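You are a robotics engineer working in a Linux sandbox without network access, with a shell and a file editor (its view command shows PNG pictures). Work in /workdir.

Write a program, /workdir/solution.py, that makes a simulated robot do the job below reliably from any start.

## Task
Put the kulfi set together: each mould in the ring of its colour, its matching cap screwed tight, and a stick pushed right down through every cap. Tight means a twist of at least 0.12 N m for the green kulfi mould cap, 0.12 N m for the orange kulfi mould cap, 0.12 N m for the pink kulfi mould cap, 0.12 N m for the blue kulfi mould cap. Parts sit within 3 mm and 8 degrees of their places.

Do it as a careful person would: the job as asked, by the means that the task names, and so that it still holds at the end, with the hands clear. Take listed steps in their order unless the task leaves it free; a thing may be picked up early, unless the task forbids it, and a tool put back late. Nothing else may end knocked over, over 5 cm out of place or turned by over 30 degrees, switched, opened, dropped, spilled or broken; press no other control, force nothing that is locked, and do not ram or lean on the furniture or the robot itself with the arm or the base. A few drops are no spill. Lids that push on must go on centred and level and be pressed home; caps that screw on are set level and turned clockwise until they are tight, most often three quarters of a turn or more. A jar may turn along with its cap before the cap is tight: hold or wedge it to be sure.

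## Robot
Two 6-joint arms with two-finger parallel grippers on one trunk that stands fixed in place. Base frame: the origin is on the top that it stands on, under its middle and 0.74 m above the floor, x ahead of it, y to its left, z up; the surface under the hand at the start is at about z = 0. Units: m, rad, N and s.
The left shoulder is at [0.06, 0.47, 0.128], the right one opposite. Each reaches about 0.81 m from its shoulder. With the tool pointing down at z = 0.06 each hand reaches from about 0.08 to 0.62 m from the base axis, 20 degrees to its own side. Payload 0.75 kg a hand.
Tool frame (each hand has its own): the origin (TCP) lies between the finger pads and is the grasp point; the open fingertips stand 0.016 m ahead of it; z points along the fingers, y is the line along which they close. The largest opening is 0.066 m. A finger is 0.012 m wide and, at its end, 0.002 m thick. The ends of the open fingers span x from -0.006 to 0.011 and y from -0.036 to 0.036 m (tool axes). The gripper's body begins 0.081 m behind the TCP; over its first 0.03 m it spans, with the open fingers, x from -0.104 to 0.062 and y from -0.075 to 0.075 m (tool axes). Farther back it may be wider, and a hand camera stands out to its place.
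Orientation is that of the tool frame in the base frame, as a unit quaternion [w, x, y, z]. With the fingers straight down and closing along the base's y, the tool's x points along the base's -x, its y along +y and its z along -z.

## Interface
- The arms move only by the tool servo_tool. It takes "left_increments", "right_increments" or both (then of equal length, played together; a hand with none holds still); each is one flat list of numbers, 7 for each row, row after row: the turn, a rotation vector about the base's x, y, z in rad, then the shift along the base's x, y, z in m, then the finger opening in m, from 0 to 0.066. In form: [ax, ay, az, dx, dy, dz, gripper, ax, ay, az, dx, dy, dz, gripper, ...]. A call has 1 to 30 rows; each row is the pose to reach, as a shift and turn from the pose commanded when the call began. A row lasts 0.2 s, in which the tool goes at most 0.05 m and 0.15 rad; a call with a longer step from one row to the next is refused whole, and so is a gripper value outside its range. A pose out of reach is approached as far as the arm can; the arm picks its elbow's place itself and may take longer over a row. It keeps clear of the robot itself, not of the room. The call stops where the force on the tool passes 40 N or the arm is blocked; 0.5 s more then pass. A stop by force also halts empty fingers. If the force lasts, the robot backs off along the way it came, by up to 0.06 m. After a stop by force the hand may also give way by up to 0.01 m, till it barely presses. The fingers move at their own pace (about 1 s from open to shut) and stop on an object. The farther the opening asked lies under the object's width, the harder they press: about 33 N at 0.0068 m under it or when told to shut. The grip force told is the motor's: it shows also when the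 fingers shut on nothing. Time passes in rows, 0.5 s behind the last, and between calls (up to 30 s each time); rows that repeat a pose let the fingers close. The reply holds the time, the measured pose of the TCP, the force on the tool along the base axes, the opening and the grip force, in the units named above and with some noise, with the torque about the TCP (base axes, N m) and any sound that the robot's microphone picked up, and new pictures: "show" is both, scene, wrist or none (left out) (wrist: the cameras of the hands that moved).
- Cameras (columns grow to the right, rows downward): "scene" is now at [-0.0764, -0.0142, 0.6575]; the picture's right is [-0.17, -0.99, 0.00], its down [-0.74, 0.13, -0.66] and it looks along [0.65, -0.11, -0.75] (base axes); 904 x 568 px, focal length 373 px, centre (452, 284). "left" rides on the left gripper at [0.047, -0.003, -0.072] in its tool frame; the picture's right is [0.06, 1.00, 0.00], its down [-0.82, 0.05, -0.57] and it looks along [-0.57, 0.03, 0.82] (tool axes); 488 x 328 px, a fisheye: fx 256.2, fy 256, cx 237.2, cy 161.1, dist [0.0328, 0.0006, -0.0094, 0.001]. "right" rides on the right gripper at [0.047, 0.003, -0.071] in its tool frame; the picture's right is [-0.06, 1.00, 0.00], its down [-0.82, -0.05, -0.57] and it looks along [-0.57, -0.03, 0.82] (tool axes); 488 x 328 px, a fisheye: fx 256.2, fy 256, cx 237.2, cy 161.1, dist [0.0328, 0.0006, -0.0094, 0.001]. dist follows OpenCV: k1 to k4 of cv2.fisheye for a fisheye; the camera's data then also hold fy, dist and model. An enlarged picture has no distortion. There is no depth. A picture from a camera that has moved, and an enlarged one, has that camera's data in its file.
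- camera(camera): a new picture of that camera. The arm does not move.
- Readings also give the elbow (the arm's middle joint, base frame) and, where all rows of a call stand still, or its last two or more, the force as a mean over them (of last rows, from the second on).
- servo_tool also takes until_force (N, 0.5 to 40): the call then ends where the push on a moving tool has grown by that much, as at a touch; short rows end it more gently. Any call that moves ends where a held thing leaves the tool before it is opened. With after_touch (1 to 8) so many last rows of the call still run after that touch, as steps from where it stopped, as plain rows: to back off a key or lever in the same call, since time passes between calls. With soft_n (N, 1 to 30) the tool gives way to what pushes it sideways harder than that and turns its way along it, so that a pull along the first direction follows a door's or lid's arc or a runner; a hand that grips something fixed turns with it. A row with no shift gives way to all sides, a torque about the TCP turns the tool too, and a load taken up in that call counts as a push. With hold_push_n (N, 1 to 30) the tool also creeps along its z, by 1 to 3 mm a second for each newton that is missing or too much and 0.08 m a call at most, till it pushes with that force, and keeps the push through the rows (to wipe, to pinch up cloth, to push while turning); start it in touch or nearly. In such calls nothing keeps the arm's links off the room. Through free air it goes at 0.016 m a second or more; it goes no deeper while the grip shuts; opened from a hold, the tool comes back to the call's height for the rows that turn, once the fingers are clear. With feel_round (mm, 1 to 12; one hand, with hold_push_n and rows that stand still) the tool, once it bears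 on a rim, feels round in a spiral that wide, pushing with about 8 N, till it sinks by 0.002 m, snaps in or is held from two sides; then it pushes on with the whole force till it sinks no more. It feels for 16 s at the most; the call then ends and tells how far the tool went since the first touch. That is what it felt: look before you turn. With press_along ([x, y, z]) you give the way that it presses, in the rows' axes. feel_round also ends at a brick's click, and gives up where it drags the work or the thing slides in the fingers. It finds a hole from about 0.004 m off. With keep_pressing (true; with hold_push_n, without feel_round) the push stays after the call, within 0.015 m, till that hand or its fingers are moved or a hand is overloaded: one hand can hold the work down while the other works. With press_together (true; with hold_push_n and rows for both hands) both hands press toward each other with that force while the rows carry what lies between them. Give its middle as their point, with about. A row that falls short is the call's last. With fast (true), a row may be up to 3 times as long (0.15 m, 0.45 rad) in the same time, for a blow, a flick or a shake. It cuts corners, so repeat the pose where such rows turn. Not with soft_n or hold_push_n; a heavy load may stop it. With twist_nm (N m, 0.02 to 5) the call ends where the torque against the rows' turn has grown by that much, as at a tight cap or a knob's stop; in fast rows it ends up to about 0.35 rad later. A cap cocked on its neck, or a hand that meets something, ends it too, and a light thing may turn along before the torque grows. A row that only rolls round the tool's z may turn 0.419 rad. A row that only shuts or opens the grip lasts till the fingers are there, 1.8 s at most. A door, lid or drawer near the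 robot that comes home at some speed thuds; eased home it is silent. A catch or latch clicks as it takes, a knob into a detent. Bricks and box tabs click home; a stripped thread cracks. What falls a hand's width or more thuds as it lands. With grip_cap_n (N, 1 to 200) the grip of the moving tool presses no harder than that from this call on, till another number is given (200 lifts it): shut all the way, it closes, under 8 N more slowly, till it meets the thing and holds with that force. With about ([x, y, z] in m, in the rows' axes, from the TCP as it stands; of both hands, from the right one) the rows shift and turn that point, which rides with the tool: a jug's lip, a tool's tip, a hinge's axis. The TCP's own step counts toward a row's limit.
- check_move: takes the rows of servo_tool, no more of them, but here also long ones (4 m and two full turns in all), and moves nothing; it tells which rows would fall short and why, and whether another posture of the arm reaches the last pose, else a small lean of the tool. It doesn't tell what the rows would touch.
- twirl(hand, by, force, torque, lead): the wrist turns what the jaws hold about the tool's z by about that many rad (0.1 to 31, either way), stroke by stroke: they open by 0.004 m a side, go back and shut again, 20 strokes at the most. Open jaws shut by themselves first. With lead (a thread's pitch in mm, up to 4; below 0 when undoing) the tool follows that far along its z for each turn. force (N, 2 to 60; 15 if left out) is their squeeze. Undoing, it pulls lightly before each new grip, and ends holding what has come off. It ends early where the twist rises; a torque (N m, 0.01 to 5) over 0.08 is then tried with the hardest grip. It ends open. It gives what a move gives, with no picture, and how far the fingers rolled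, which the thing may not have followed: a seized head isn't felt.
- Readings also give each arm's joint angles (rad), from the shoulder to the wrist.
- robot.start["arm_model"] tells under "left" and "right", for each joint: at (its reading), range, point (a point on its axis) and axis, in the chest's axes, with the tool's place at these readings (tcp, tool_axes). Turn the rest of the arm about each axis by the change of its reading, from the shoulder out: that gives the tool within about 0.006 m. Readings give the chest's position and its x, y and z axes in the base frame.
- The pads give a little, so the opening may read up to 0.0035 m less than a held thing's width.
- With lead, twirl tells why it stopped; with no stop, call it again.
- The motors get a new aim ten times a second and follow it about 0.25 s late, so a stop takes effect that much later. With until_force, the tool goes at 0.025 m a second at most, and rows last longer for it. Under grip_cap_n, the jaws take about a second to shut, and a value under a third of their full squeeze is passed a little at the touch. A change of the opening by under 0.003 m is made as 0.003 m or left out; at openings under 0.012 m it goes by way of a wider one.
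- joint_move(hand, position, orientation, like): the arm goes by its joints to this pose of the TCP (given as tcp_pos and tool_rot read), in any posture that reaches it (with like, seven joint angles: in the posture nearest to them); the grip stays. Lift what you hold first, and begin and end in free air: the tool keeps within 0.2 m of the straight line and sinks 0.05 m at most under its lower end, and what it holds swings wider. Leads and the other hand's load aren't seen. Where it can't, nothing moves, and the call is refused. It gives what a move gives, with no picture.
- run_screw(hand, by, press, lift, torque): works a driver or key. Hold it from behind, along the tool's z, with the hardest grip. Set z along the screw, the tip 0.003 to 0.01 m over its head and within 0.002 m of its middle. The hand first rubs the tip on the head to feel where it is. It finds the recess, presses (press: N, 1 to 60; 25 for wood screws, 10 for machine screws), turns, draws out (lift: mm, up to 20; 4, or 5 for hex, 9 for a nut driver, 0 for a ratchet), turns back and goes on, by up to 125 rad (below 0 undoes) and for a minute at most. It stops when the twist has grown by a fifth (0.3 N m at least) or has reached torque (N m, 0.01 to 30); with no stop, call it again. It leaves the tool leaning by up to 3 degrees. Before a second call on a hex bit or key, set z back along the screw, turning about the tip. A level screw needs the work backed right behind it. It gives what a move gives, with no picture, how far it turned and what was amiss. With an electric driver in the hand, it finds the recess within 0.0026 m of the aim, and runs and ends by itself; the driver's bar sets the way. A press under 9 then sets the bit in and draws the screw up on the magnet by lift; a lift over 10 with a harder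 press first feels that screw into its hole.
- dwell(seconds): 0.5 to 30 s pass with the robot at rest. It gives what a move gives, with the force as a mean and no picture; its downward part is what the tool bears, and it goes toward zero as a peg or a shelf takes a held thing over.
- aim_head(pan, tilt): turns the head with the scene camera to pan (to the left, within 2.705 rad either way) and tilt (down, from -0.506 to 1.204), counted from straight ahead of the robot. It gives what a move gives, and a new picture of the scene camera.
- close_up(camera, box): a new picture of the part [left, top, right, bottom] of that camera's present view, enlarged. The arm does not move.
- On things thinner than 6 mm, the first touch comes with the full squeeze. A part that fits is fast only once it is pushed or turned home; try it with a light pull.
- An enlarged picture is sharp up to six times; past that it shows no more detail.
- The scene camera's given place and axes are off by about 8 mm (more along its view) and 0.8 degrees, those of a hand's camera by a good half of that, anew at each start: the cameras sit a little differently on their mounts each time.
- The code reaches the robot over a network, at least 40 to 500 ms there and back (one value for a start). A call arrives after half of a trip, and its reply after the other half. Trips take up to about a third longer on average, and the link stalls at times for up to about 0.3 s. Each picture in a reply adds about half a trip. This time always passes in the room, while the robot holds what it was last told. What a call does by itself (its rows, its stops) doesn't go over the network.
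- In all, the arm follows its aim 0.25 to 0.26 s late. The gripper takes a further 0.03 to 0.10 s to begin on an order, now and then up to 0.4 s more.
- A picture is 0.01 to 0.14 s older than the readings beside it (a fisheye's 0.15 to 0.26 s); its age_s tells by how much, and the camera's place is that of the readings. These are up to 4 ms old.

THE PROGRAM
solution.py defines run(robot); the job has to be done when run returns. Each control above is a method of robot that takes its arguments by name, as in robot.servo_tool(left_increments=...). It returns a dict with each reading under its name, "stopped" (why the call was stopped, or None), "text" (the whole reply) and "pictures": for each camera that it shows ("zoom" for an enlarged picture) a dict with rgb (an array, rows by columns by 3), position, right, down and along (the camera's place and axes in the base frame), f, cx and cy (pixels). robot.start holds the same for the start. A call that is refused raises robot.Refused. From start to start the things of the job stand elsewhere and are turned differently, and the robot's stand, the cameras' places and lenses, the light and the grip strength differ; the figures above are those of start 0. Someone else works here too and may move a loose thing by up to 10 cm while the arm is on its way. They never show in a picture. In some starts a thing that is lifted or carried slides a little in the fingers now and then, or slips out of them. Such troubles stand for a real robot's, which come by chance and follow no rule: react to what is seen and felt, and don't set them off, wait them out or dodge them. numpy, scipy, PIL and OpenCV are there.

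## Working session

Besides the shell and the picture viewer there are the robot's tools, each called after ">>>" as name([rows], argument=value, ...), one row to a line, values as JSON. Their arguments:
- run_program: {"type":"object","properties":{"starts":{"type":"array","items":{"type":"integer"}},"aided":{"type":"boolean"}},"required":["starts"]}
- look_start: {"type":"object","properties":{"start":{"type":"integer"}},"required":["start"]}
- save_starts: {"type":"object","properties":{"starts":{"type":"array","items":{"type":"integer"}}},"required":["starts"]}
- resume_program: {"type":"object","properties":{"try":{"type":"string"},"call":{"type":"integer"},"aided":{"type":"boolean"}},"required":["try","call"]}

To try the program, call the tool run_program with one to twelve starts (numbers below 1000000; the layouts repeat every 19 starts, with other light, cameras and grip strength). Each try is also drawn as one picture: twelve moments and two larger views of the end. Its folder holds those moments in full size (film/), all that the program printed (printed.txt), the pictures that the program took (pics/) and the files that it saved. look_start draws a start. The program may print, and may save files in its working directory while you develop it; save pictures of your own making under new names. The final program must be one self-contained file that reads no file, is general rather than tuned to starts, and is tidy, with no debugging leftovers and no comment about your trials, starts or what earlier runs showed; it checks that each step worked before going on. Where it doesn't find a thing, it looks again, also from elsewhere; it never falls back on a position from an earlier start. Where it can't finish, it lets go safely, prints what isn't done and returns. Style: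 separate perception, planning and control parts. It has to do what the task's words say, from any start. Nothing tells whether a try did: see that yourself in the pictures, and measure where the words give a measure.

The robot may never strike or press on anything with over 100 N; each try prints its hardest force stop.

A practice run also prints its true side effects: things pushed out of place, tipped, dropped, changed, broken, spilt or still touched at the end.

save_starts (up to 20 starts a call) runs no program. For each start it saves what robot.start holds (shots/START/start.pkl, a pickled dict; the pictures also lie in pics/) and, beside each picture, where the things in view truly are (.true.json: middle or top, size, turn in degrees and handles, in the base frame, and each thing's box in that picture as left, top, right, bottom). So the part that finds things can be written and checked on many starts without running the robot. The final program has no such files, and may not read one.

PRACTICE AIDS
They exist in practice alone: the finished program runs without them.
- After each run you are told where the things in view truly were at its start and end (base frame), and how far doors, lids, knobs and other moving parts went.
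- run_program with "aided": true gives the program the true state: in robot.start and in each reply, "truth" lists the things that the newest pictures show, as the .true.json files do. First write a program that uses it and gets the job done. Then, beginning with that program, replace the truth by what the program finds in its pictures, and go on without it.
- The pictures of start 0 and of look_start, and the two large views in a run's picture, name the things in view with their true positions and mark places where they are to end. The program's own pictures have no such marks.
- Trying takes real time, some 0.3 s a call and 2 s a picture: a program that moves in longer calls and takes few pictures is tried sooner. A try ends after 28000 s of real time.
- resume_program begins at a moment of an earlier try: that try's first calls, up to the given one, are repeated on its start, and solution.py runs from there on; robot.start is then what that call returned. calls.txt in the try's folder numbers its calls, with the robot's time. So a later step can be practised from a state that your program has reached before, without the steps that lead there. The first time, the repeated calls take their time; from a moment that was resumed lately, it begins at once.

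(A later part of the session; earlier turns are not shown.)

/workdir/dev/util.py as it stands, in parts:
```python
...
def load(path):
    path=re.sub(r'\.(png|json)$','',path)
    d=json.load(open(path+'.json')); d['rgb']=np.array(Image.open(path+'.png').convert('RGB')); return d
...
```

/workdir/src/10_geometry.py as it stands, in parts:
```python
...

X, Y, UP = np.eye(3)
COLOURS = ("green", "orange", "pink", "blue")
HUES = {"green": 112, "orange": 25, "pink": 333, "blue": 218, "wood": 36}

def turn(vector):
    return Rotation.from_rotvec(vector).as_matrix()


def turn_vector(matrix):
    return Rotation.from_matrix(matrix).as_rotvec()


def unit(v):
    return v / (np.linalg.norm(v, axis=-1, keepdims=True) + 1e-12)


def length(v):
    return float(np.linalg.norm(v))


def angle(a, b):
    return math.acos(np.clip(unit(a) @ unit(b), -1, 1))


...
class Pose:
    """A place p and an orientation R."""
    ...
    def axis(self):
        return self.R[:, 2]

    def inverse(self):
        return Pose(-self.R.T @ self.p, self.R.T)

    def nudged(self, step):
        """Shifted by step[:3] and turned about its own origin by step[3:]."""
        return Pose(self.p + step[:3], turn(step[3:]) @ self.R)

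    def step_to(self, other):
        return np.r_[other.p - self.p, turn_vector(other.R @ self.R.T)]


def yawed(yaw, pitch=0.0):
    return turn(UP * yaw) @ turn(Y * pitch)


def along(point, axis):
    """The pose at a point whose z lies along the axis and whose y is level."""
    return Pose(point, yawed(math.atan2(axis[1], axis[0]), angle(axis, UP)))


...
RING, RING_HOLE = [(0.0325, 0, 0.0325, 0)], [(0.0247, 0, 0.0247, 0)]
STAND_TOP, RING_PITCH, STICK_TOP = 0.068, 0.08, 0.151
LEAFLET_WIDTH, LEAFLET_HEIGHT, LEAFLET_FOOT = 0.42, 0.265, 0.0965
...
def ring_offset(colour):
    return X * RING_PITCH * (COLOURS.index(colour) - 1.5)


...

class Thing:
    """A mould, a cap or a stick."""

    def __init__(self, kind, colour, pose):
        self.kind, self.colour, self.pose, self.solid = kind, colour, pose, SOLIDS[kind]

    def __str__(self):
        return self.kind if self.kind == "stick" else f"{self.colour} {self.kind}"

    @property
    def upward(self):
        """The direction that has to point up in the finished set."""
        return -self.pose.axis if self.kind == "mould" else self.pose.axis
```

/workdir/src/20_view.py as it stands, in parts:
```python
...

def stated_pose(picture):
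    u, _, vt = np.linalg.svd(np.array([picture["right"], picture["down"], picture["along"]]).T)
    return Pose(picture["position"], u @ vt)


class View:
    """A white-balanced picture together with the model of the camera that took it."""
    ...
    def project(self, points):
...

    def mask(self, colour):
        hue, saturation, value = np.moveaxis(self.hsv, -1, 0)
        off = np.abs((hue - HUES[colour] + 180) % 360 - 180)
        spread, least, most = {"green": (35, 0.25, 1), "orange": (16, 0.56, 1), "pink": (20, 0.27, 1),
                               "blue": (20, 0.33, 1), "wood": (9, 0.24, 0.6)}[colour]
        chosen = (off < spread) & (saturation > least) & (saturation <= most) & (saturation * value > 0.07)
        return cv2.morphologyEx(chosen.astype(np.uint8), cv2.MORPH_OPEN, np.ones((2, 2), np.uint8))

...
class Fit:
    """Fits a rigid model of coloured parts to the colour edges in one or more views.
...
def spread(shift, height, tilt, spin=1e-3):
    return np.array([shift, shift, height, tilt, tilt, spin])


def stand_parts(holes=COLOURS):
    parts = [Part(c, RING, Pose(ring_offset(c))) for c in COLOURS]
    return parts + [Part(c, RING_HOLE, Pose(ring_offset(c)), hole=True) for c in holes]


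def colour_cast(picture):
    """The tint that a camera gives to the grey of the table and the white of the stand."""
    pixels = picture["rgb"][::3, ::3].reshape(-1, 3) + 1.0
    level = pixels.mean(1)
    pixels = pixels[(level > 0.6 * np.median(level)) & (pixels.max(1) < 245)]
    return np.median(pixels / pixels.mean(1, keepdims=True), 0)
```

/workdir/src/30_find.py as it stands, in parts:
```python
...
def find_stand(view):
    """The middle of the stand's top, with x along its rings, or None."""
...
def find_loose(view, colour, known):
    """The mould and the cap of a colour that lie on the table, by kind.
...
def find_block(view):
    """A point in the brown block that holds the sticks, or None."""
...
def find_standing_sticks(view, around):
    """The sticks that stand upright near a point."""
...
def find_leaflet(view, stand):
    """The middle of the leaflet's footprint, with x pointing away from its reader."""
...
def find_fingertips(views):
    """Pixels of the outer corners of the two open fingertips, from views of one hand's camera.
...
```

View /workdir/v/a.png

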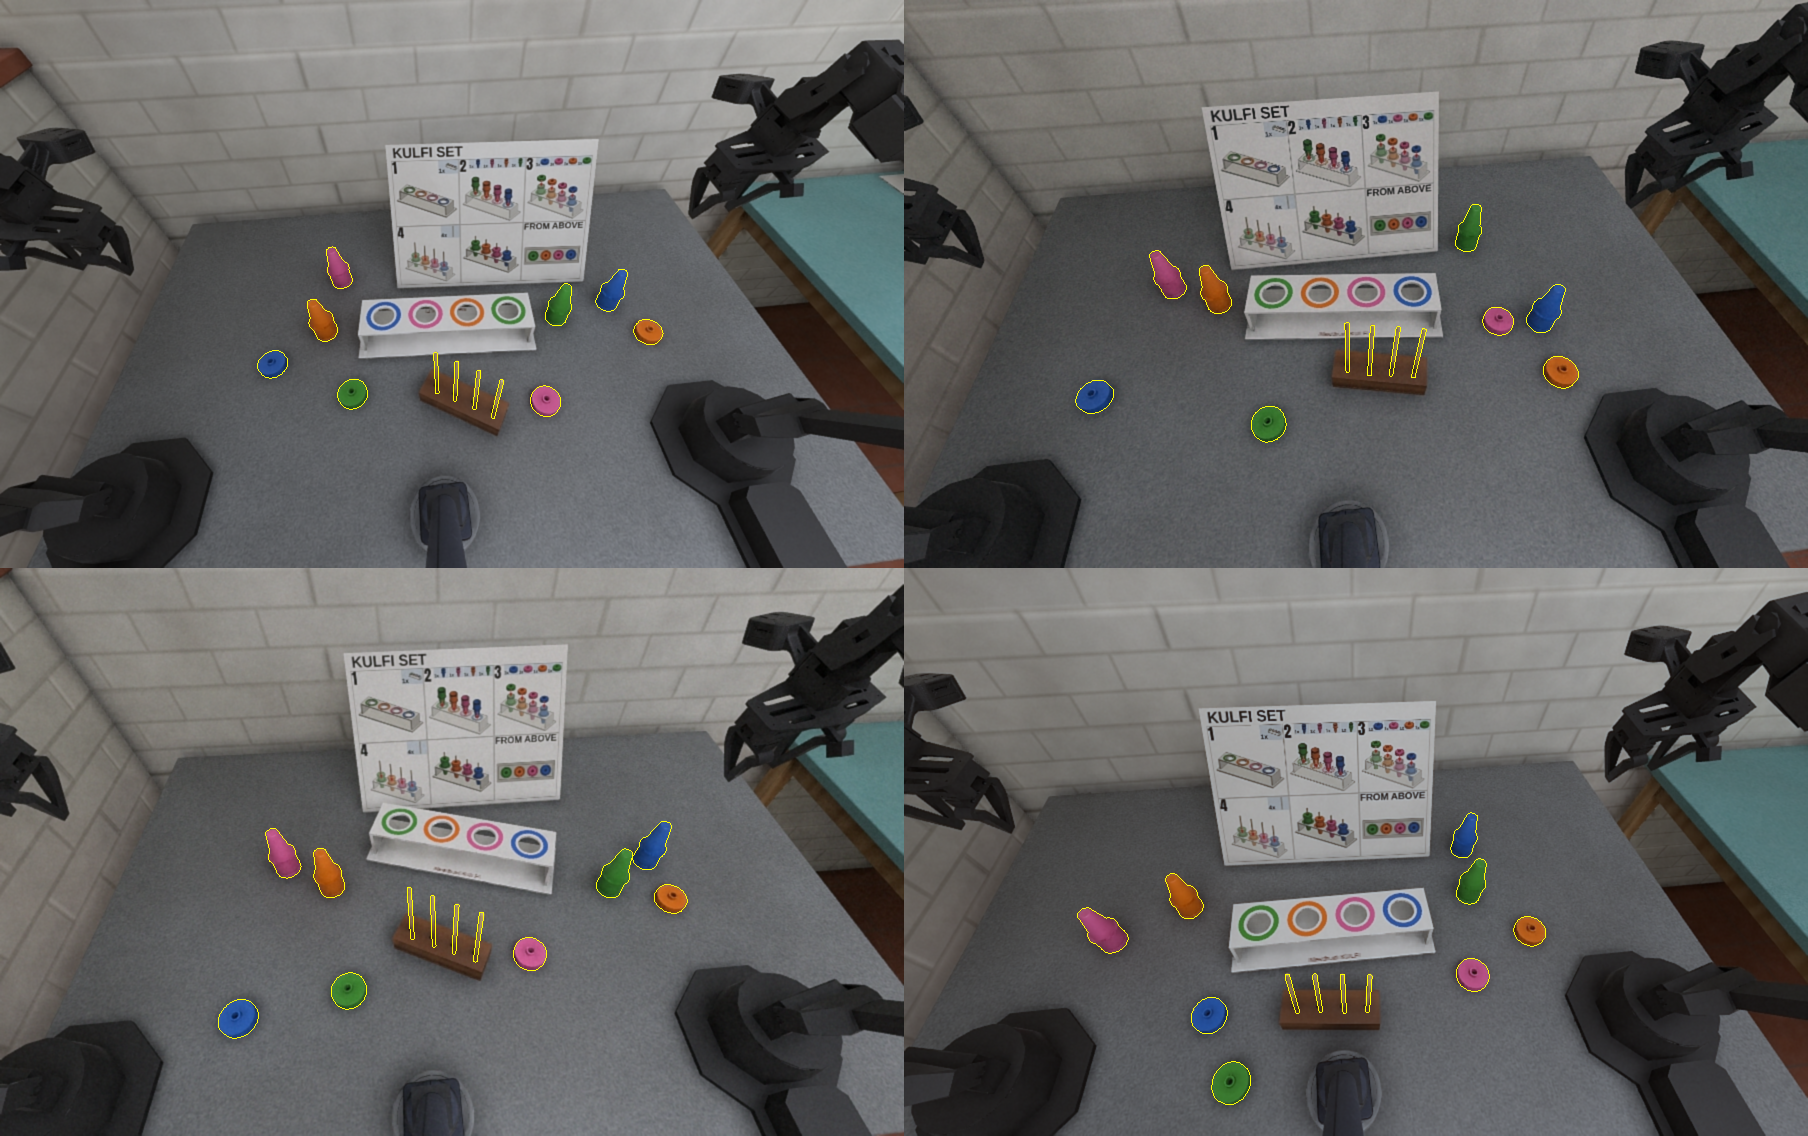

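```bash
cd /workdir; python - <<'E'
s=open('/workdir/src/10_geometry.py').read()
s=s.replace('''def yawed(yaw, pitch=0.0):
    return turn(UP * yaw) @ turn(Y * pitch)
''','''def yawed(yaw, pitch=0.0, roll=0.0):
    """A turn about z, then about the new y, then about the new z."""
    (a, b), (c, d), (e, f) = ((math.cos(t), math.sin(t)) for t in (yaw, pitch, roll))
    return np.array([[a * c * e - b * f, -a * c * f - b * e, a * d],
                     [b * c * e + a * f, a * e - b * c * f, b * d],
                     [-d * e, d * f, c]])
''')
s=s.replace('''X, Y, UP = np.eye(3)
''','''X, Y, UP = np.eye(3)
LEVEL = X + Y
''')
s=s.replace('''class Thing:''','''class Setback(Exception):
    """A step did not go as planned; the message says what was seen or felt."""


class Thing:''')
open('/workdir/src/10_geometry.py','w').write(s)
E
cat > src/40_kinematics.py <<'E'

# ======================================================================================
# Planning: the arms and the room
# ======================================================================================

OPEN = 0.066
FINGERTIP = 0.016
FINGER_CORNERS = np.array([[0.0075, -0.0336, FINGERTIP], [0.0075, 0.0336, FINGERTIP]])


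class Kinematics:
    """One arm's waist, shoulder, elbow, forearm roll, wrist pitch and wrist roll."""

    UPPER_ARM, CROOK, FOREARM, HAND = math.hypot(0.0595, 0.3), math.atan2(0.0595, 0.3), 0.3, 0.2
    LOW = np.array([-2.9, -1.7, 0.48, -2.8, 0.2, -2.86])
    HIGH = np.array([2.9, 1.17, 2.95, 2.8, 2.08, 2.86])

    def __init__(self, side):
        self.side, self.shoulder = side, np.array([0.06, 0.47 * side, 0.128])

    def links(self, q):
        """The elbow, the wrist and the pose of the tool."""
        elbow = self.shoulder + yawed(q[0], q[1] + self.CROOK)[:, 2] * self.UPPER_ARM
        forearm = yawed(q[0], q[1] + q[2])
        wrist = elbow + forearm[:, 2] * self.FOREARM
        R = forearm @ yawed(*q[3:])
        return elbow, wrist, Pose(wrist + R[:, 2] * self.HAND, R)

    def pose(self, q):
        return self.links(q)[2]

    def joints(self, pose):
        wrist = pose.p - pose.axis * self.HAND - self.shoulder
        a, b = self.UPPER_ARM, self.FOREARM
        bend = math.acos(np.clip((wrist @ wrist - a * a - b * b) / (2 * a * b), -1, 1))
        waist = math.atan2(wrist[1], wrist[0])
        upper = angle(wrist, UP) - math.atan2(b * math.sin(bend), a + b * math.cos(bend))
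        M = yawed(waist, upper + bend).T @ pose.R
        return np.array([waist, upper - self.CROOK, bend + self.CROOK, math.atan2(M[1, 2], M[0, 2]),
                         angle(M[:, 2], UP), math.atan2(M[2, 1], -M[2, 0])])

    def solve(self, pose):
        """The joints for a pose, or None if it isn't comfortably within reach."""
        q = self.joints(pose)
        return q if np.all((q >= self.LOW) & (q <= self.HIGH)) else None

    def distance(self, point):
        return length((point - self.shoulder) * LEVEL)

    def outward(self, point):
        return unit((point - self.shoulder) * LEVEL)

    def facing(self, point, lean=0.0, roll=0.0):
        """The tool at a point, pointing down and leaning away from the shoulder."""
        heading = self.outward(point)
        return Pose(point, yawed(math.atan2(heading[1], heading[0]), math.pi - lean, roll))

    def leaned(self, pose, pivot):
        """The pose, leaned outward about a point no more than it takes to reach it."""
        sideways = np.cross(self.outward(pivot), UP)
        for lean in np.radians(np.arange(0, 40, 0.5)):
            R = turn(sideways * lean)
            tilted = Pose(pivot + R @ (pose.p - pivot), R @ pose.R)
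            q = self.joints(tilted)
            if q[2] >= self.LOW[2] and q[4] <= self.HIGH[4]:
                return tilted
        raise Setback("a place is out of reach")

    def jacobian(self, q, point):
        """How a point that rides with the tool moves with each joint."""
        return np.stack([(self.pose(q + 1e-5 * d) @ point - self.pose(q) @ point) / 1e-5 for d in np.eye(6)], 1)

    def rest(self):
        return self.joints(self.facing(np.array([0.29, 0.43 * self.side, 0.3]), 0.2))


# Bodies are rows of balls: x, y, z and radius.
HAND_BODY = np.array([(x, y, -0.094, 0.02) for x in (-0.016, 0.016) for y in (-0.058, -0.03, 0, 0.03, 0.058)]
                     + [(0.047, 0, -0.082, 0.019), (-0.06, 0, -0.115, 0.025), (-0.092, 0, -0.112, 0.03),
                        (-0.095, 0, -0.135, 0.03), (0, 0, -0.135, 0.042), (0, 0, -0.19, 0.04)])


def finger_balls(opening):
    return np.array([(0.0025 + sx * (0.004 + 0.13 * s), sy * (opening / 2 + 0.002 + 0.25 * s),
                      FINGERTIP - 0.003 - s, 0.003 + 0.25 * s)
                     for s in (0, 0.008, 0.018, 0.03, 0.045, 0.062) for sx in (-1, 1) for sy in (-1, 1)])


def solid_balls(solid):
    return np.array([(0, 0, h0 + (h1 - h0) * f, r0 + (r1 - r0) * f) for r0, h0, r1, h1 in solid
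                     for f in np.linspace(0, 1, 2 + int((h1 - h0) / 0.015))])


def placed(pose, balls):
    return np.c_[pose @ balls[:, :3], balls[:, 3]]


def hand_balls(opening, load=None):
    """The hand in tool axes; `load` is a Thing whose pose is given in those axes."""
    carried = [placed(load.pose, solid_balls(load.solid))] if load else []
    return np.concatenate([HAND_BODY, finger_balls(opening)] + carried)


def arm_balls(kinematics, q, hand):
    elbow, wrist, tool = kinematics.links(q)
    return np.concatenate([placed(tool, hand), np.c_[np.linspace(wrist, elbow, 6)[1:], np.full(5, 0.04)]])


def separation(a, b):
    return (np.linalg.norm(a[:, None, :3] - b[None, :, :3], axis=-1) - a[:, None, 3] - b[None, :, 3]).min()


class Obstacles:
    """Boxes with rounded upright edges, each as (pose, half sizes, rounding)."""

    def __init__(self, shapes):
        self.p = np.array([pose.p for pose, _, _ in shapes])
        self.R = np.array([pose.R for pose, _, _ in shapes])
        self.half = np.array([half for _, half, _ in shapes])[:, None]
        self.rounding = np.array([rounding for _, _, rounding in shapes])[:, None]

    def clearance(self, balls):
        out = np.abs((balls[None, :, :3] - self.p[:, None]) @ self.R) - self.half
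        aside = np.linalg.norm(np.maximum(out[..., :2], 0), axis=-1) - self.rounding
        apart = np.hypot(np.maximum(aside, 0), np.maximum(out[..., 2], 0))
        return (apart + np.minimum(np.maximum(aside, out[..., 2]), 0) - balls[:, 3]).min()


def pillar(pose, radius, bottom, top):
    return pose @ Pose(UP * (bottom + top) / 2), (0, 0, (top - bottom) / 2), radius


class World:
    """What is known of the table: the stand, the leaflet, the stick block and the parts."""

    def __init__(self):
        self.stand = self.leaflet = self.block = None
        self.loose = []
        self.fitted = {}

    def ring(self, colour):
        return self.stand @ ring_offset(colour)

    def move_stand(self, pose):
        """Note where the stand is now; what is fitted in it has gone along."""
        for thing in self.fitted.values():
            thing.pose = pose @ self.stand.inverse() @ thing.pose
        self.stand = pose

    def obstacles(self, without=(), stand=True, table=False):
        shapes = [pillar(Pose(), 0.055, 0, 0.06), pillar(Pose(-X * 0.01), 0.035, 0, 0.7),
                  (Pose([0.3, 0.75, 0.5]), (1, 0.1, 1), 0)]
        for side in (-1, 1):
            base = Pose([0.06, 0.47 * side, 0])
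            shapes += [pillar(base, 0.11, 0, 0.015), pillar(base, 0.075, 0, 0.17)]
        if table:
            shapes.append((Pose(-UP), (2, 2, 1), 0))
        if stand and self.stand:
            shapes += [(self.stand + -UP * STAND_TOP / 2, (0.167, 0.042, STAND_TOP / 2), 0),
                       (self.stand + -UP * (STAND_TOP - 0.003), (0.176, 0.056, 0.003), 0)]
        if self.leaflet:
            slope = np.array([LEAFLET_FOOT, 0, LEAFLET_HEIGHT])
            for way in (0, math.pi):
                face = self.leaflet @ Pose(R=yawed(way)) @ along(slope / 2 - X * LEAFLET_FOOT, slope)
                shapes.append((face, (0.015, LEAFLET_WIDTH / 2 + 0.005, length(slope) / 2), 0))
        if self.block:
            shapes.append((self.block + UP * 0.018, (0.077, 0.027, 0.018), 0))
        for thing in [*self.loose, *self.fitted.values()]:
            if thing not in without:
                shapes += [pillar(thing.pose, max(r0, r1), h0, h1) for r0, h0, r1, h1 in thing.solid]
        return Obstacles(shapes)


def plan_route(kinematics, obstacles, start, goal, hand):
    """Joint waypoints from start to goal that rise over whatever is in the way."""
    ends = [(kinematics.pose(q).p, obstacles.clearance(arm_balls(kinematics, q, hand))) for q in (start, goal)]

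    def slack(q):
        here = kinematics.pose(q).p
        needed = min([0.04] + [clear - 0.004 + 0.25 * length(here - end) for end, clear in ends])
        return obstacles.clearance(arm_balls(kinematics, q, hand)) - needed

    def raised(q, height):
        tool = kinematics.pose(q)
        rise = max(height - (placed(tool, hand)[:, 2] - hand[:, 3]).min(), 0)
        return q - np.eye(6)[1] * min(rise / kinematics.distance(tool.p), 0.7)

    best = (-np.inf, None)
    for height in (0, 0.16, 0.2, 0.25, 0.31, 0.37):
        corners = [start, raised(start, height), raised(goal, height), goal]
        worst = min(slack(q) for a, b in zip(corners, corners[1:])
                    for q in np.linspace(a, b, 2 + int(np.abs(b - a) @ [20, 20, 12, 8, 8, 5])))
        best = max(best, (worst, corners[1:]), key=lambda entry: entry[0])
        if worst >= 0:
            break
    return best[1]

E
cat > src/60_control.py <<'E'

# ======================================================================================
# Control: the arms and the cameras
# ======================================================================================


class Arm:
    """One arm, driven in joint space with its calibration and its friction allowed for.

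    The motors' aim has to lead the joints by their sag plus their friction in the direction of
    motion, so the aim is kept track of and the lead is set anew for every move.
    """

    SAG = np.array([0, -0.011, -0.011, 0, -0.002, 0])
    FRICTION = np.array([0.004, 0.011, 0.013, 0.005, 0.005, 0.007])
    STIFFNESS = np.array([43, 200, 165, 10, 37, 10])

    def __init__(self, rig, name):
        self.rig, self.name = rig, name
        self.kinematics = Kinematics(1 if name == "left" else -1)
        self.signs = np.array([-1, 1, 1, -1, 1, -1]) if name == "left" else np.ones(6)
        self.offsets = np.zeros(6)
        start = rig.reply
        model = start["arm_model"][name]
        tool = Pose(np.add(model["tcp"], start["chest position"]), squared_up(model["tool_axes"]))
        self.stated_mount = self.mount = tool.inverse() @ stated_pose(start["pictures"][name])
        self.opening, self.load, self.aim_known = OPEN, None, False
        self.take_readings(start)
        self.aim = self.kinematics.joints(self.reading) + self.SAG

    def take_readings(self, reply):
        self.encoders = np.delete(reply[self.name + "_joint angles"], 2) * self.signs
        self.reading = Pose(reply[self.name + "_tcp_pos"], self.kinematics.pose(self.encoders).R)
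        self.gap = reply[self.name + "_finger_gap"]
        self.force = np.array(reply[self.name + "_force"])
        self.torque = np.array(reply[self.name + "_wrist_torque"])

    @property
    def pose(self):
        """Where the tool truly is."""
        fk = self.kinematics.pose
        return fk(self.encoders + self.offsets) @ fk(self.encoders).inverse() @ self.reading

    @property
    def joints(self):
        return self.kinematics.joints(self.pose)

    @property
    def balls(self):
        return hand_balls(self.gap, self.load)

    def aim_along(self, aims, pace=1.0, **options):
        """Send the motors' aim through these joint readings, at a share of full speed."""
        fk, rows, last = self.kinematics.pose, [], self.aim
        for aim in aims:
            probes = [fk(q) for q in np.linspace(last, aim, 9)]
            steps = np.array([a.step_to(b) for a, b in zip(probes, probes[1:])]).reshape(-1, 2, 3)
            count = 8 * (np.linalg.norm(steps, axis=2) / (0.042, 0.135)).max() / pace
            rows += list(np.linspace(last, aim, 2 + int(count))[1:])
            last = aim
        for first in range(0, len(rows), 30):
            origin, flat = fk(self.aim), []
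            for self.aim in rows[first:first + 30]:
                step = origin.step_to(fk(self.aim))
                flat += [*step[3:], *step[:3], self.opening]
            reply = self.rig.call("servo_tool", **{self.name + "_increments": [float(v) for v in flat]}, **options)
            if reply["stopped"] or "out of reach" in reply["text"]:
                self.aim, self.aim_known = self.kinematics.joints(self.reading) + self.SAG, False
                raise Setback(f"the {self.name} arm was stopped: {reply['stopped'] or 'out of reach'}")

    def glide(self, waypoints, pace=1.0, most=1.3):
        """Move through joint waypoints; the lead is at most so many times the friction."""
        last = self.joints
        lead, aims = self.aim + self.offsets - last, []
        for q in waypoints:
            way = np.sign(q - last) * (np.abs(q - last) > 0.0008)
            held = np.clip(way * (lead - self.SAG), 0.7 * self.FRICTION, most * self.FRICTION)
            lead, last = np.where(way == 0, lead, self.SAG + way * held), q
            aims.append(q - self.offsets + lead)
        self.aim_along(aims, pace)

    def fix_aim(self):
        """Make the motors' aim known again by naming it outright (in free air only)."""
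        if not self.aim_known:
            aim = self.kinematics.pose(self.aim)
            x, y, z, w = Rotation.from_matrix(aim.R).as_quat()
            self.rig.call("joint_move", hand=self.name, position=aim.p.tolist(), orientation=[w, x, y, z],
                          like=np.insert(self.aim * self.signs, 2, 0).tolist())
            self.aim_known = True

    def travel(self, goal, obstacles):
        """Go to a joint goal over the obstacles, slowing down at the end."""
        *corners, before, _ = [self.joints] + plan_route(self.kinematics, obstacles, self.joints, goal, self.balls)
        if np.allclose(before, goal):
            before = corners.pop()
        reach = max(np.abs(goal - before).max(), 0.12)
        self.glide(corners[1:] + [before] + [goal + (before - goal) * left / reach for left in (0.1, 0.04, 0.01, 0)])
        self.fix_aim()

    def line(self, goal, step=0.012):
        """Move the tool along a straight line."""
        start = self.pose
        way = start.step_to(goal)
        count = 2 + int(max(length(way[:3]) / step, length(way[3:]) / 0.08))
        shares = np.r_[np.arange(1, count) / count, 1 - 0.3 / count, 1]
        self.glide([self.kinematics.joints(start.nudged(way * share)) for share in shares])

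    def settle(self, goal, tolerance=0.0015, tries=4):
        for _ in range(tries):
            error = self.pose.step_to(goal)
            if length(error[:3]) < tolerance and length(error[3:]) < 8 * tolerance:
                break
            self.glide([self.kinematics.joints(goal)], most=2.5)
        return length(self.pose.p - goal.p)

    def trim(self, point, target, tolerance=0.0005, tries=7):
        """Bring a point that rides with the tool over a target, by the wrist alone."""
        for _ in range(tries):
            error = (target - self.pose @ point)[:2]
            if length(error) < tolerance:
                break
            q = self.joints
            step = np.linalg.solve(self.kinematics.jacobian(q, point)[:2, 3:5], error)
            q[3:5] += np.clip(step, -0.03, 0.03)
            self.glide([q], most=3)
        return length((target - self.pose @ point)[:2])

    def grip(self, opening, force=None):
        self.opening = opening
        self.aim_along([self.aim] * 2, **({"grip_cap_n": force} if force else {}))


class Rig:
    """The robot's two arms and three cameras."""

    def __init__(self, robot):
        self.robot, self.reply = robot, robot.start
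        self.arms = {name: Arm(self, name) for name in ("left", "right")}
        self.lenses = dict(robot.start["pictures"])
        self.casts = {name: colour_cast(picture) for name, picture in self.lenses.items()}
        self.scene_mount = Pose()

    def call(self, name, **arguments):
        try:
            reply = getattr(self.robot, name)(**arguments)
        except self.robot.Refused as refusal:
            raise Setback(f"{name} was refused: {refusal}") from None
        if "left_tcp_pos" in reply:
            for arm in self.arms.values():
                arm.take_readings(reply)
        return reply

    def other(self, arm):
        return self.arms["left" if arm.name == "right" else "right"]

    def aim_head(self, pan, tilt):
        self.lenses["scene"] = self.call("aim_head", pan=pan, tilt=tilt)["pictures"]["scene"]

    def camera_pose(self, camera):
        if camera == "scene":
            return stated_pose(self.lenses[camera]) @ self.scene_mount
        return self.arms[camera].pose @ self.arms[camera].mount

    def look(self, camera, points=None):
        """A new view; with points, one that is enlarged to just take them in."""
        if points is None:
            picture = self.call("camera", camera=camera)["pictures"][camera]
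        else:
            box = View(self.lenses[camera], self.camera_pose(camera)).box_around(points)
            picture = self.call("close_up", camera=camera, box=box)["pictures"]["zoom"]
        if camera != "scene":
            self.arms[camera].reading = stated_pose(picture) @ self.arms[camera].stated_mount.inverse()
        return View(picture, self.camera_pose(camera), self.casts[camera])

E
python - <<'E'
s=open('/workdir/src/20_view.py').read()
s=s.replace('''def stated_pose(picture):
    u, _, vt = np.linalg.svd(np.array([picture["right"], picture["down"], picture["along"]]).T)
    return Pose(picture["position"], u @ vt)
''','''def squared_up(axes):
    u, _, vt = np.linalg.svd(np.array(axes).T)
    return u @ vt


def stated_pose(picture):
    return Pose(picture["position"], squared_up([picture["right"], picture["down"], picture["along"]]))
''')
s=s.replace('''    def mask(self, colour):''','''    def box_around(self, points):
        """The part of the picture to enlarge so as to see these points."""
        pixels = np.clip(self.project(points), 0, self.size)
        shape = self.size if self.fisheye is None else np.full(2, self.size[1])
        size = shape * np.clip(((np.ptp(pixels, axis=0) + 12) / shape).max(), 0.2, 1)
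        corner = np.clip((pixels.min(0) + pixels.max(0) - size) / 2, 0, self.size - size)
        return [int(v) for v in (*corner, *(corner + size))]

    def mask(self, colour):''')
open('/workdir/src/20_view.py','w').write(s)
E
cat > src/35_calibrate.py <<'E'

class Sighting:
    """The stand as one camera saw it; `joints` are the readings of that camera's arm."""

    def __init__(self, camera, view, fit, joints=None):
        self.camera, self.joints, self.stand = camera, joints, view.pose.inverse() @ fit.pose
        covariance = np.linalg.inv(fit.information + np.eye(6) * 100) + np.diag(np.repeat([0.0003, 0.002], 3) ** 2)
        self.weight = np.linalg.inv(np.linalg.cholesky(covariance))


def calibrate(sightings, stand, scene_camera, hands):
    """Joint offsets and camera mounts that make all sightings agree on one level stand.

    `hands` gives for each arm its kinematics, its camera's stated mount and the rays (in the
    camera's axes) to its fingertips. Returns the stand, the correction of the scene camera
    and, for each arm, its joint offsets and its camera's mount.
    """
    def unpack(x):
        arms = {name: (x[9 + 12 * i:15 + 12 * i], mount.nudged(x[15 + 12 * i:21 + 12 * i]))
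                for i, (name, (_, mount, _)) in enumerate(hands.items())}
        return stand.nudged(np.r_[x[:2], 0, 0, 0, x[2]]), Pose().nudged(x[3:9]), arms

    def residuals(x):
        level_stand, scene_mount, arms = unpack(x)
        out = [x / usual]
        for seen in sightings:
            if seen.camera == "scene":
                eye = scene_camera @ scene_mount
            else:
                offsets, mount = arms[seen.camera]
                eye = hands[seen.camera][0].pose(seen.joints + offsets) @ mount
            out.append(seen.weight @ level_stand.step_to(eye @ seen.stand))
        for name, (_, _, rays) in hands.items():
            out.append(np.cross(arms[name][1].inverse() @ FINGER_CORNERS, rays).ravel() / 0.0003)
        return np.concatenate(out)

    joint_usual = [0.02, 0.008, 0.008, 0.05, 0.025, 0.04]
    usual = np.r_[0.1, 0.1, 0.3, [0.008] * 3, [0.01] * 3, np.tile(joint_usual + [0.005] * 3 + [0.005] * 3, len(hands))]
    rough = least_squares(residuals, 0 * usual, x_scale=usual)
    return unpack(least_squares(residuals, rough.x, x_scale=usual, loss="cauchy", f_scale=3).x)

E
cat > src/50_plans.py <<'E'

# ======================================================================================
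# Planning: where to look, grasp, hand over and put down
# ======================================================================================


def plan_calibration(kinematics, world):
    """Joint poses, varied in lean and roll, from which the hand's camera sees the rings."""
    rings = sorted((world.ring(c) for c in COLOURS), key=kinematics.distance)
    target, obstacles, poses = (rings[0] + 2 * rings[1]) / 3, world.obstacles(), []
    for roll, least_lean in ((-2.7, 0), (-1.4, 0.7), (0, 0), (1.4, 0.5), (2.7, 0.3)):
        for lean, distance in itertools.product(np.arange(least_lean, 1.2, 0.1), (0.13, 0.16, 0.19, 0.22)):
            q = kinematics.solve(kinematics.facing(target, lean, roll) @ Pose([0.01, 0, -distance]))
            if q is not None and obstacles.clearance(arm_balls(kinematics, q, hand_balls(OPEN))) > 0.04:
                poses.append(q)
                break
    return poses

E
cat > src/70_job.py <<'E'

# ======================================================================================
# The job
# ======================================================================================


class Job:
    def __init__(self, robot):
        self.rig, self.world = Rig(robot), World()
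        self.arms = list(self.rig.arms.values())

    def park(self, arm):
        arm.travel(arm.kinematics.rest(), self.world.obstacles(table=True))

    def prepare(self):
        for arm in self.arms:
            tucked = arm.kinematics.rest()
            tucked[0] = arm.joints[0]
            arm.glide([tucked])
            self.park(arm)
        self.rig.aim_head(-0.08, 0.97)
        view = self.rig.look("scene")
        self.world.stand = find_stand(view)
        self.survey(view)
        self.world.leaflet = find_leaflet(view, self.world.stand)
        self.calibrate()
        view = self.rig.look("scene")
        self.survey(view)
        self.world.leaflet = find_leaflet(view, self.world.stand)

    def stand_points(self):
        return self.world.stand @ np.array(list(itertools.product((-0.17, 0.17), (-0.05, 0.05), (-0.03, 0.1))))

    def survey(self, view):
        world = self.world
        world.loose = []
        for colour in COLOURS:
            known = [(RING, Pose(world.ring(colour)))]
            known += [(thing.solid, thing.pose) for thing in world.fitted.values() if thing.colour == colour]
            world.loose += find_loose(view, colour, known).values()
        block = find_block(view)
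        if block is not None:
            sticks = find_standing_sticks(view, block)
            world.loose += sticks
            if len(sticks) == len(COLOURS):
                feet = np.array([stick.pose.p * LEVEL for stick in sticks])
                row = np.linalg.svd(feet - feet.mean(0))[2][0]
                world.block = Pose(feet.mean(0), yawed(math.atan2(row[1], row[0])))

    def calibrate(self):
        rig, world, hands = self.rig, self.world, {}

        def sight(camera, view, joints=None):
            rough = Fit([view], stand_parts(), world.stand, spread(0.015, 0.008, 0.03, 0.1), 0.03)
            fit = Fit([view], stand_parts(), rough.pose, spread(0.02, 0.02, 0.1, 0.1), 0.005)
            return [Sighting(camera, view, fit, joints)] if fit.support > 0.4 else []

        sightings = sight("scene", rig.look("scene", self.stand_points()))
        for arm in self.arms:
            views = []
            for q in plan_calibration(arm.kinematics, world):
                arm.travel(q, world.obstacles(table=True))
                rig.call("dwell", seconds=0.5)
                views.append(rig.look(arm.name))
                sightings += sight(arm.name, views[-1], arm.kinematics.joints(arm.reading))
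            self.park(arm)
            hands[arm.name] = arm.kinematics, arm.stated_mount, views[0].rays(find_fingertips(views)) @ views[0].pose.R
        world.stand, rig.scene_mount, found = calibrate(sightings, world.stand, stated_pose(rig.lenses["scene"]), hands)
        for arm in self.arms:
            arm.offsets, arm.mount = found[arm.name]

E
cat > dev/hook.py <<'E'

# ---- dev instrumentation (not part of the final program) ----
import pickle, time
np.set_printoptions(suppress=True,linewidth=220,precision=4)
LOG=[]; TRUTH={}
_call=Rig.call
def _logged(self,name,**k):
    r=_call(self,name,**k)
    LOG.append((name,k,{a:b for a,b in r.items() if a!='pictures'},list(r.get('pictures',{}))))
    for t in r.get('truth') or []:
        if t['name']!='kulfi stick': TRUTH[t['name']]=t
    if r.get('truth'): TRUTH['sticks']=[t for t in r['truth'] if t['name']=='kulfi stick']
    extra=[l for l in r['text'].split('\n') if not l.startswith(('time_s','left_','right_','chest','head pan','left joints','right joints')) and 'times; it has' not in l]
    if extra and extra!=['taken'] and name!='check_move': print('   #',len(LOG),name,extra)
    return r
Rig.call=_logged
def mm(v): return (np.asarray(v)*1e3).round(1)
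def deg(v): return np.degrees(v).round(1)
def say(*a): print(f'#{len(LOG)}',*a)
def tname(t): return f'{t.colour} kulfi mould'+(' cap' if t.kind=='cap' else '')
def tmid(t): return t.pose@(UP*{'mould':0.051,'cap':0.0102,'stick':0.0725}[t.kind])
def terr(t):
    if t.kind=='stick': T=min(TRUTH.get('sticks',[]),key=lambda s:length(s['centre']-tmid(t)),default=None)
    else: T=TRUTH.get(tname(t))
    return T and (mm(tmid(t)-T['centre']).tolist(),'tilt',float(deg(angle(t.pose.axis,UP*np.sign(t.pose.axis[2])))),T['tilt'])
def save(): pickle.dump(LOG,open('log.pkl','wb'))
E
cat > dev/e8.py <<'E'
def run(robot):
    j=Job(robot); t=time.time(); j.prepare(); say('prepared',time.time()-t)
    say('stand',j.world.stand.p,deg(turn_vector(j.world.stand.R)),TRUTH['kulfi stand'],'scene',mm(j.rig.scene_mount.p),deg(turn_vector(j.rig.scene_mount.R)))
    for th in j.world.loose: say(th,terr(th))
    for a in j.arms:
        say(a.name,deg(a.offsets),mm(a.stated_mount.step_to(a.mount)),'lead',mm(a.aim-a.kinematics.joints(a.reading)))
    a=j.arms[1]; K=a.kinematics
    def ok(q):
        st=K.pose(a.aim).step_to(K.pose(q)); r=robot.check_move(right_increments=[float(v) for v in (*st[3:],*st[:3],0.066)]); return r['text']
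    if TRUTH['kulfi stand']['centre'][0]<0.26:
      for q3 in (0.25,0.3,0.36,0.42): print(q3,ok(np.array([0.3,0.8,q3,0,1.5,0]))[:200])
      for q6 in (1.6,2.2,2.6,2.9): print(q6,[(q5,ok(np.array([0.3,0.2,1.0,0,q5,q6]))[:60]) for q5 in (1.7,1.85,2.0,2.12)])
    for a in j.arms:
        K=a.kinematics
        for c,roll in zip(sorted(COLOURS,key=lambda c:K.distance(j.world.ring(c)))[:2],(-2.7,0.3)):
            tgt=j.world.ring(c)+UP*0.07; goal=K.leaned(K.facing(tgt,0,roll),tgt); top=K.leaned(goal+UP*0.05,tgt+UP*0.05)
            e=lambda g:(mm(a.pose.step_to(g)).tolist())
            a.travel(K.joints(top),j.world.obstacles(table=True)); say(c,K.distance(tgt).__round__(3),'travel',e(top),'lead',mm(a.aim-K.joints(a.reading)))
            a.line(goal); say('line',e(goal),'lead',mm(a.aim-K.joints(a.reading)))
            for i in range(3): a.settle(goal,0.0005,1); say(' settle',e(goal))
            pt=UP*0.019; T=goal@pt+[0.0015,-0.0015,0]
            for i in range(4): r=a.trim(pt,T,0.0002,1); say(' trim',mm(T-a.pose@pt))
            q=a.joints; q[1]+=0.008/K.distance(tgt); a.glide([q]); say(' sink',mm(T-a.pose@pt)); j.rig.call('dwell',seconds=2); say(' dwell',mm(T-a.pose@pt))
            p0=a.pose@pt
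            for i in range(3): a.aim_along([a.aim+np.eye(6)[5]*0.8]); say(' roll',mm(p0-a.pose@pt),a.torque)
            v=j.rig.look(a.name); F=Fit([v],stand_parts(),j.world.stand,spread(0.02,0.02,0.1,0.1),0.006); say(' stand seen off',mm(F.pose@ring_offset(c)-j.world.ring(c)),deg(j.world.stand.step_to(F.pose)[3:]),round(F.support,2))
            a.line(K.leaned(a.pose+UP*0.04,tgt))
        j.park(a)
    save()
E
cat > mk.sh <<'E'
#!/bin/bash
# usage: mk.sh [dev files...]  -> solution.py
cd /workdir; cat src/*.py "$@" > solution.py; python -m py_compile solution.py && wc -l solution.py
E
chmod +x mk.sh; ./mk.sh dev/hook.py dev/e8.py
```

```text
1062 solution.py
```

>>> run_program(starts=[12], aided=true)

```text
start 12: the program ran to its end; ended at 204 s after 128 calls; force stops 0; side effects: none; picture: runs/014_start12/film.png
truly, at the start (base frame, m): kulfi stand middle [0.25, 0.0, 0.034], turned -90.0 degrees; green kulfi mould middle [0.309, -0.265, 0.051], turned -78.0 degrees; kulfi stick middle [0.121, 0.063, 0.079], turned -96.0 degrees; orange kulfi mould middle [0.331, 0.263, 0.051], turned -117.0 degrees; kulfi stick middle [0.117, 0.027, 0.079], turned -96.0 degrees; pink kulfi mould middle [0.276, 0.388, 0.051], turned -85.0 degrees; kulfi stick middle [0.114, -0.008, 0.079], turned -96.0 degrees; blue kulfi mould middle [0.419, -0.282, 0.051], turned -99.0 degrees; kulfi stick middle [0.11, -0.044, 0.079], turned -96.0 degrees; green kulfi mould cap middle [0.031, 0.158, 0.01], turned -46.0 degrees; orange kulfi mould cap middle [0.218, -0.352, 0.01], turned 170.0 degrees; pink kulfi mould cap middle [0.15, -0.227, 0.01], turned -155.0 degrees; blue kulfi mould cap middle [0.128, 0.202, 0.01], turned -69.0 degrees
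truly, at the end (base frame, m): kulfi stand middle [0.25, 0.0, 0.034], turned -90.0 degrees; green kulfi mould middle [0.309, -0.265, 0.051], turned -78.0 degrees; kulfi stick middle [0.121, 0.063, 0.079], turned -96.0 degrees; orange kulfi mould middle [0.331, 0.263, 0.051], turned -117.0 degrees; kulfi stick middle [0.117, 0.027, 0.079], turned -96.0 degrees; pink kulfi mould middle [0.276, 0.388, 0.051], turned -85.0 degrees; kulfi stick middle [0.114, -0.008, 0.079], turned -96.0 degrees; blue kulfi mould middle [0.419, -0.282, 0.051], turned -99.0 degrees; kulfi stick middle [0.11, -0.044, 0.079], turned -96.0 degrees; green kulfi mould cap middle [0.031, 0.158, 0.01], turned -46.0 degrees; orange kulfi mould cap middle [0.218, -0.352, 0.01], turned 170.0 degrees; pink kulfi mould cap middle [0.15, -0.227, 0.01], turned -155.0 degrees; blue kulfi mould cap middle [0.128, 0.202, 0.01], turned -69.0 degrees
0.3, -2.7, -3.3, 0.5]
#48  settle [-0.3, 1.1, 1.0, 4.4, 0.5, 4.5]
#49  settle [-0.7, 0.2, -0.2, -0.1, 2.5, 5.5]
#50  trim [-0.2  0.4 -0.3]
#51  trim [-0.2  0.5 -0.6]
#52  trim [-0.4  1.1 -0.7]
#53  trim [ 0.  -0.1 -1. ]
#54  sink [ 0.4 -0.   6.9]
#55  dwell [0.3 0.3 7.2]
#56  roll [ 0.5 -0.3  1.2] [0.04 0.   0.08]
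#57  roll [-0.4  0.6  1.1] [-0.01  0.08  0.12]
#58  roll [ 0.2 -0.7  1.2] [-0.02 -0.09  0.09]
#59  stand seen off [0.7 0.  0. ] [-0.   0.5 -0.1] 0.54
#61 orange 0.472 travel [-1.1, 0.2, 0.6, -0.8, -5.5, -5.5] lead [ -8.4  -8.1 -17.8   1.2   0.6   6.5]
#62 line [0.8, 0.8, 1.5, -2.0, -2.7, 8.1] lead [-6.9 -7.7  0.1  2.9 -6.1 -0.3]
#63  settle [-0.2, 0.5, 2.5, -4.0, 1.8, 8.7]
#64  settle [0.6, 0.0, 2.9, -3.7, -1.3, -2.7]
#65  settle [0.9, 0.6, 0.2, -4.9, -6.1, -3.1]
#66  trim [ 0.1 -0.1 -0.2]
#66  trim [ 0.1 -0.1 -0.2]
#66  trim [ 0.1 -0.1 -0.2]
#66  trim [ 0.1 -0.1 -0.2]
#67  sink [-0.5  0.1  8.8]
#68  dwell [-0.7  0.1  9.1]
#69  roll [-1.  -0.4  2.3] [ 0.01 -0.06  0.03]
#70  roll [-0.8 -0.6  2.2] [-0.07 -0.06  0.04]
#71  roll [-2.2  1.3  2.3] [0.07 0.   0.04]
#72  stand seen off [ 0.  -0.4 -0.6] [-0.1  1.1 -0.2] 0.74
#76 blue 0.396 travel [-0.3, -1.6, 0.4, -5.4, -1.1, 2.3] lead [  3.3  -6.  -17.8  -0.1  -1.4  -6.3]
#77 line [0.4, -1.0, -0.1, -6.6, 3.0, -9.9] lead [ 1.6 -1.  -4.8 -0.7  2.2  2. ]
#78  settle [-0.2, -0.5, 1.1, 4.0, 1.6, -0.9]
#79  settle [0.0, 0.4, 2.7, 3.1, -0.1, -0.4]
#80  settle [1.0, 0.3, 0.7, 7.0, -5.6, -0.7]
#81  trim [-1.3 -0.7 -0.8]
#82  trim [-0.8 -0.8 -1.2]
#83  trim [ 0.3  0.4 -1.4]
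#84  trim [-0.7 -1.7 -1.6]
#85  sink [-0.7 -2.4  5.9]
#86  dwell [-1.  -2.1  7.2]
#87  roll [0.3 0.9 1. ] [0.03 0.02 0.07]
#88  roll [-0.1  0.3  0.9] [-0.04 -0.01  0.04]
#89  roll [-0.1  0.5  0.9] [-0.02  0.03  0.02]
#90  stand seen off [ 0.4  0.5 -0.1] [-0.   0.1 -0.1] 1.11
#92 pink 0.467 travel [0.3, 0.5, 1.8, -0.7, -3.6, 1.4] lead [  4.1  -1.6 -28.7  -0.1   7.6   4.7]
#93 line [0.2, -0.4, 2.3, 2.3, -1.7, -0.4] lead [ 3.6 -5.9 -3.  -0.7 -3.   4.8]
#94  settle [-0.2, 0.0, 1.8, 5.0, -0.7, 1.3]
#95  settle [-0.2, -0.7, 2.6, -1.3, -0.0, -1.4]
#96  settle [1.0, 0.1, 1.9, 3.9, -5.6, -3.0]
#97  trim [ 0.5 -0.7  1. ]
#98  trim [-0.1 -0.6  0.1]
#99  trim [-0.   0.8 -0.2]
#100  trim [-0.8 -1.5 -0.4]
#101  sink [-0.2 -0.9  9.2]
#102  dwell [-0.1 -1.5 10. ]
#103  roll [ 0.5 -0.2 -0.1] [-0.02  0.03  0.04]
#104  roll [ 0.  -1.1 -0.1] [-0.01  0.02  0.01]
#105  roll [ 0.5 -1.4 -0. ] [ 0.05 -0.01  0.03]
#106  stand seen off [0.4 0.9 0.6] [ 0.3  0.5 -0.1] 0.6
```

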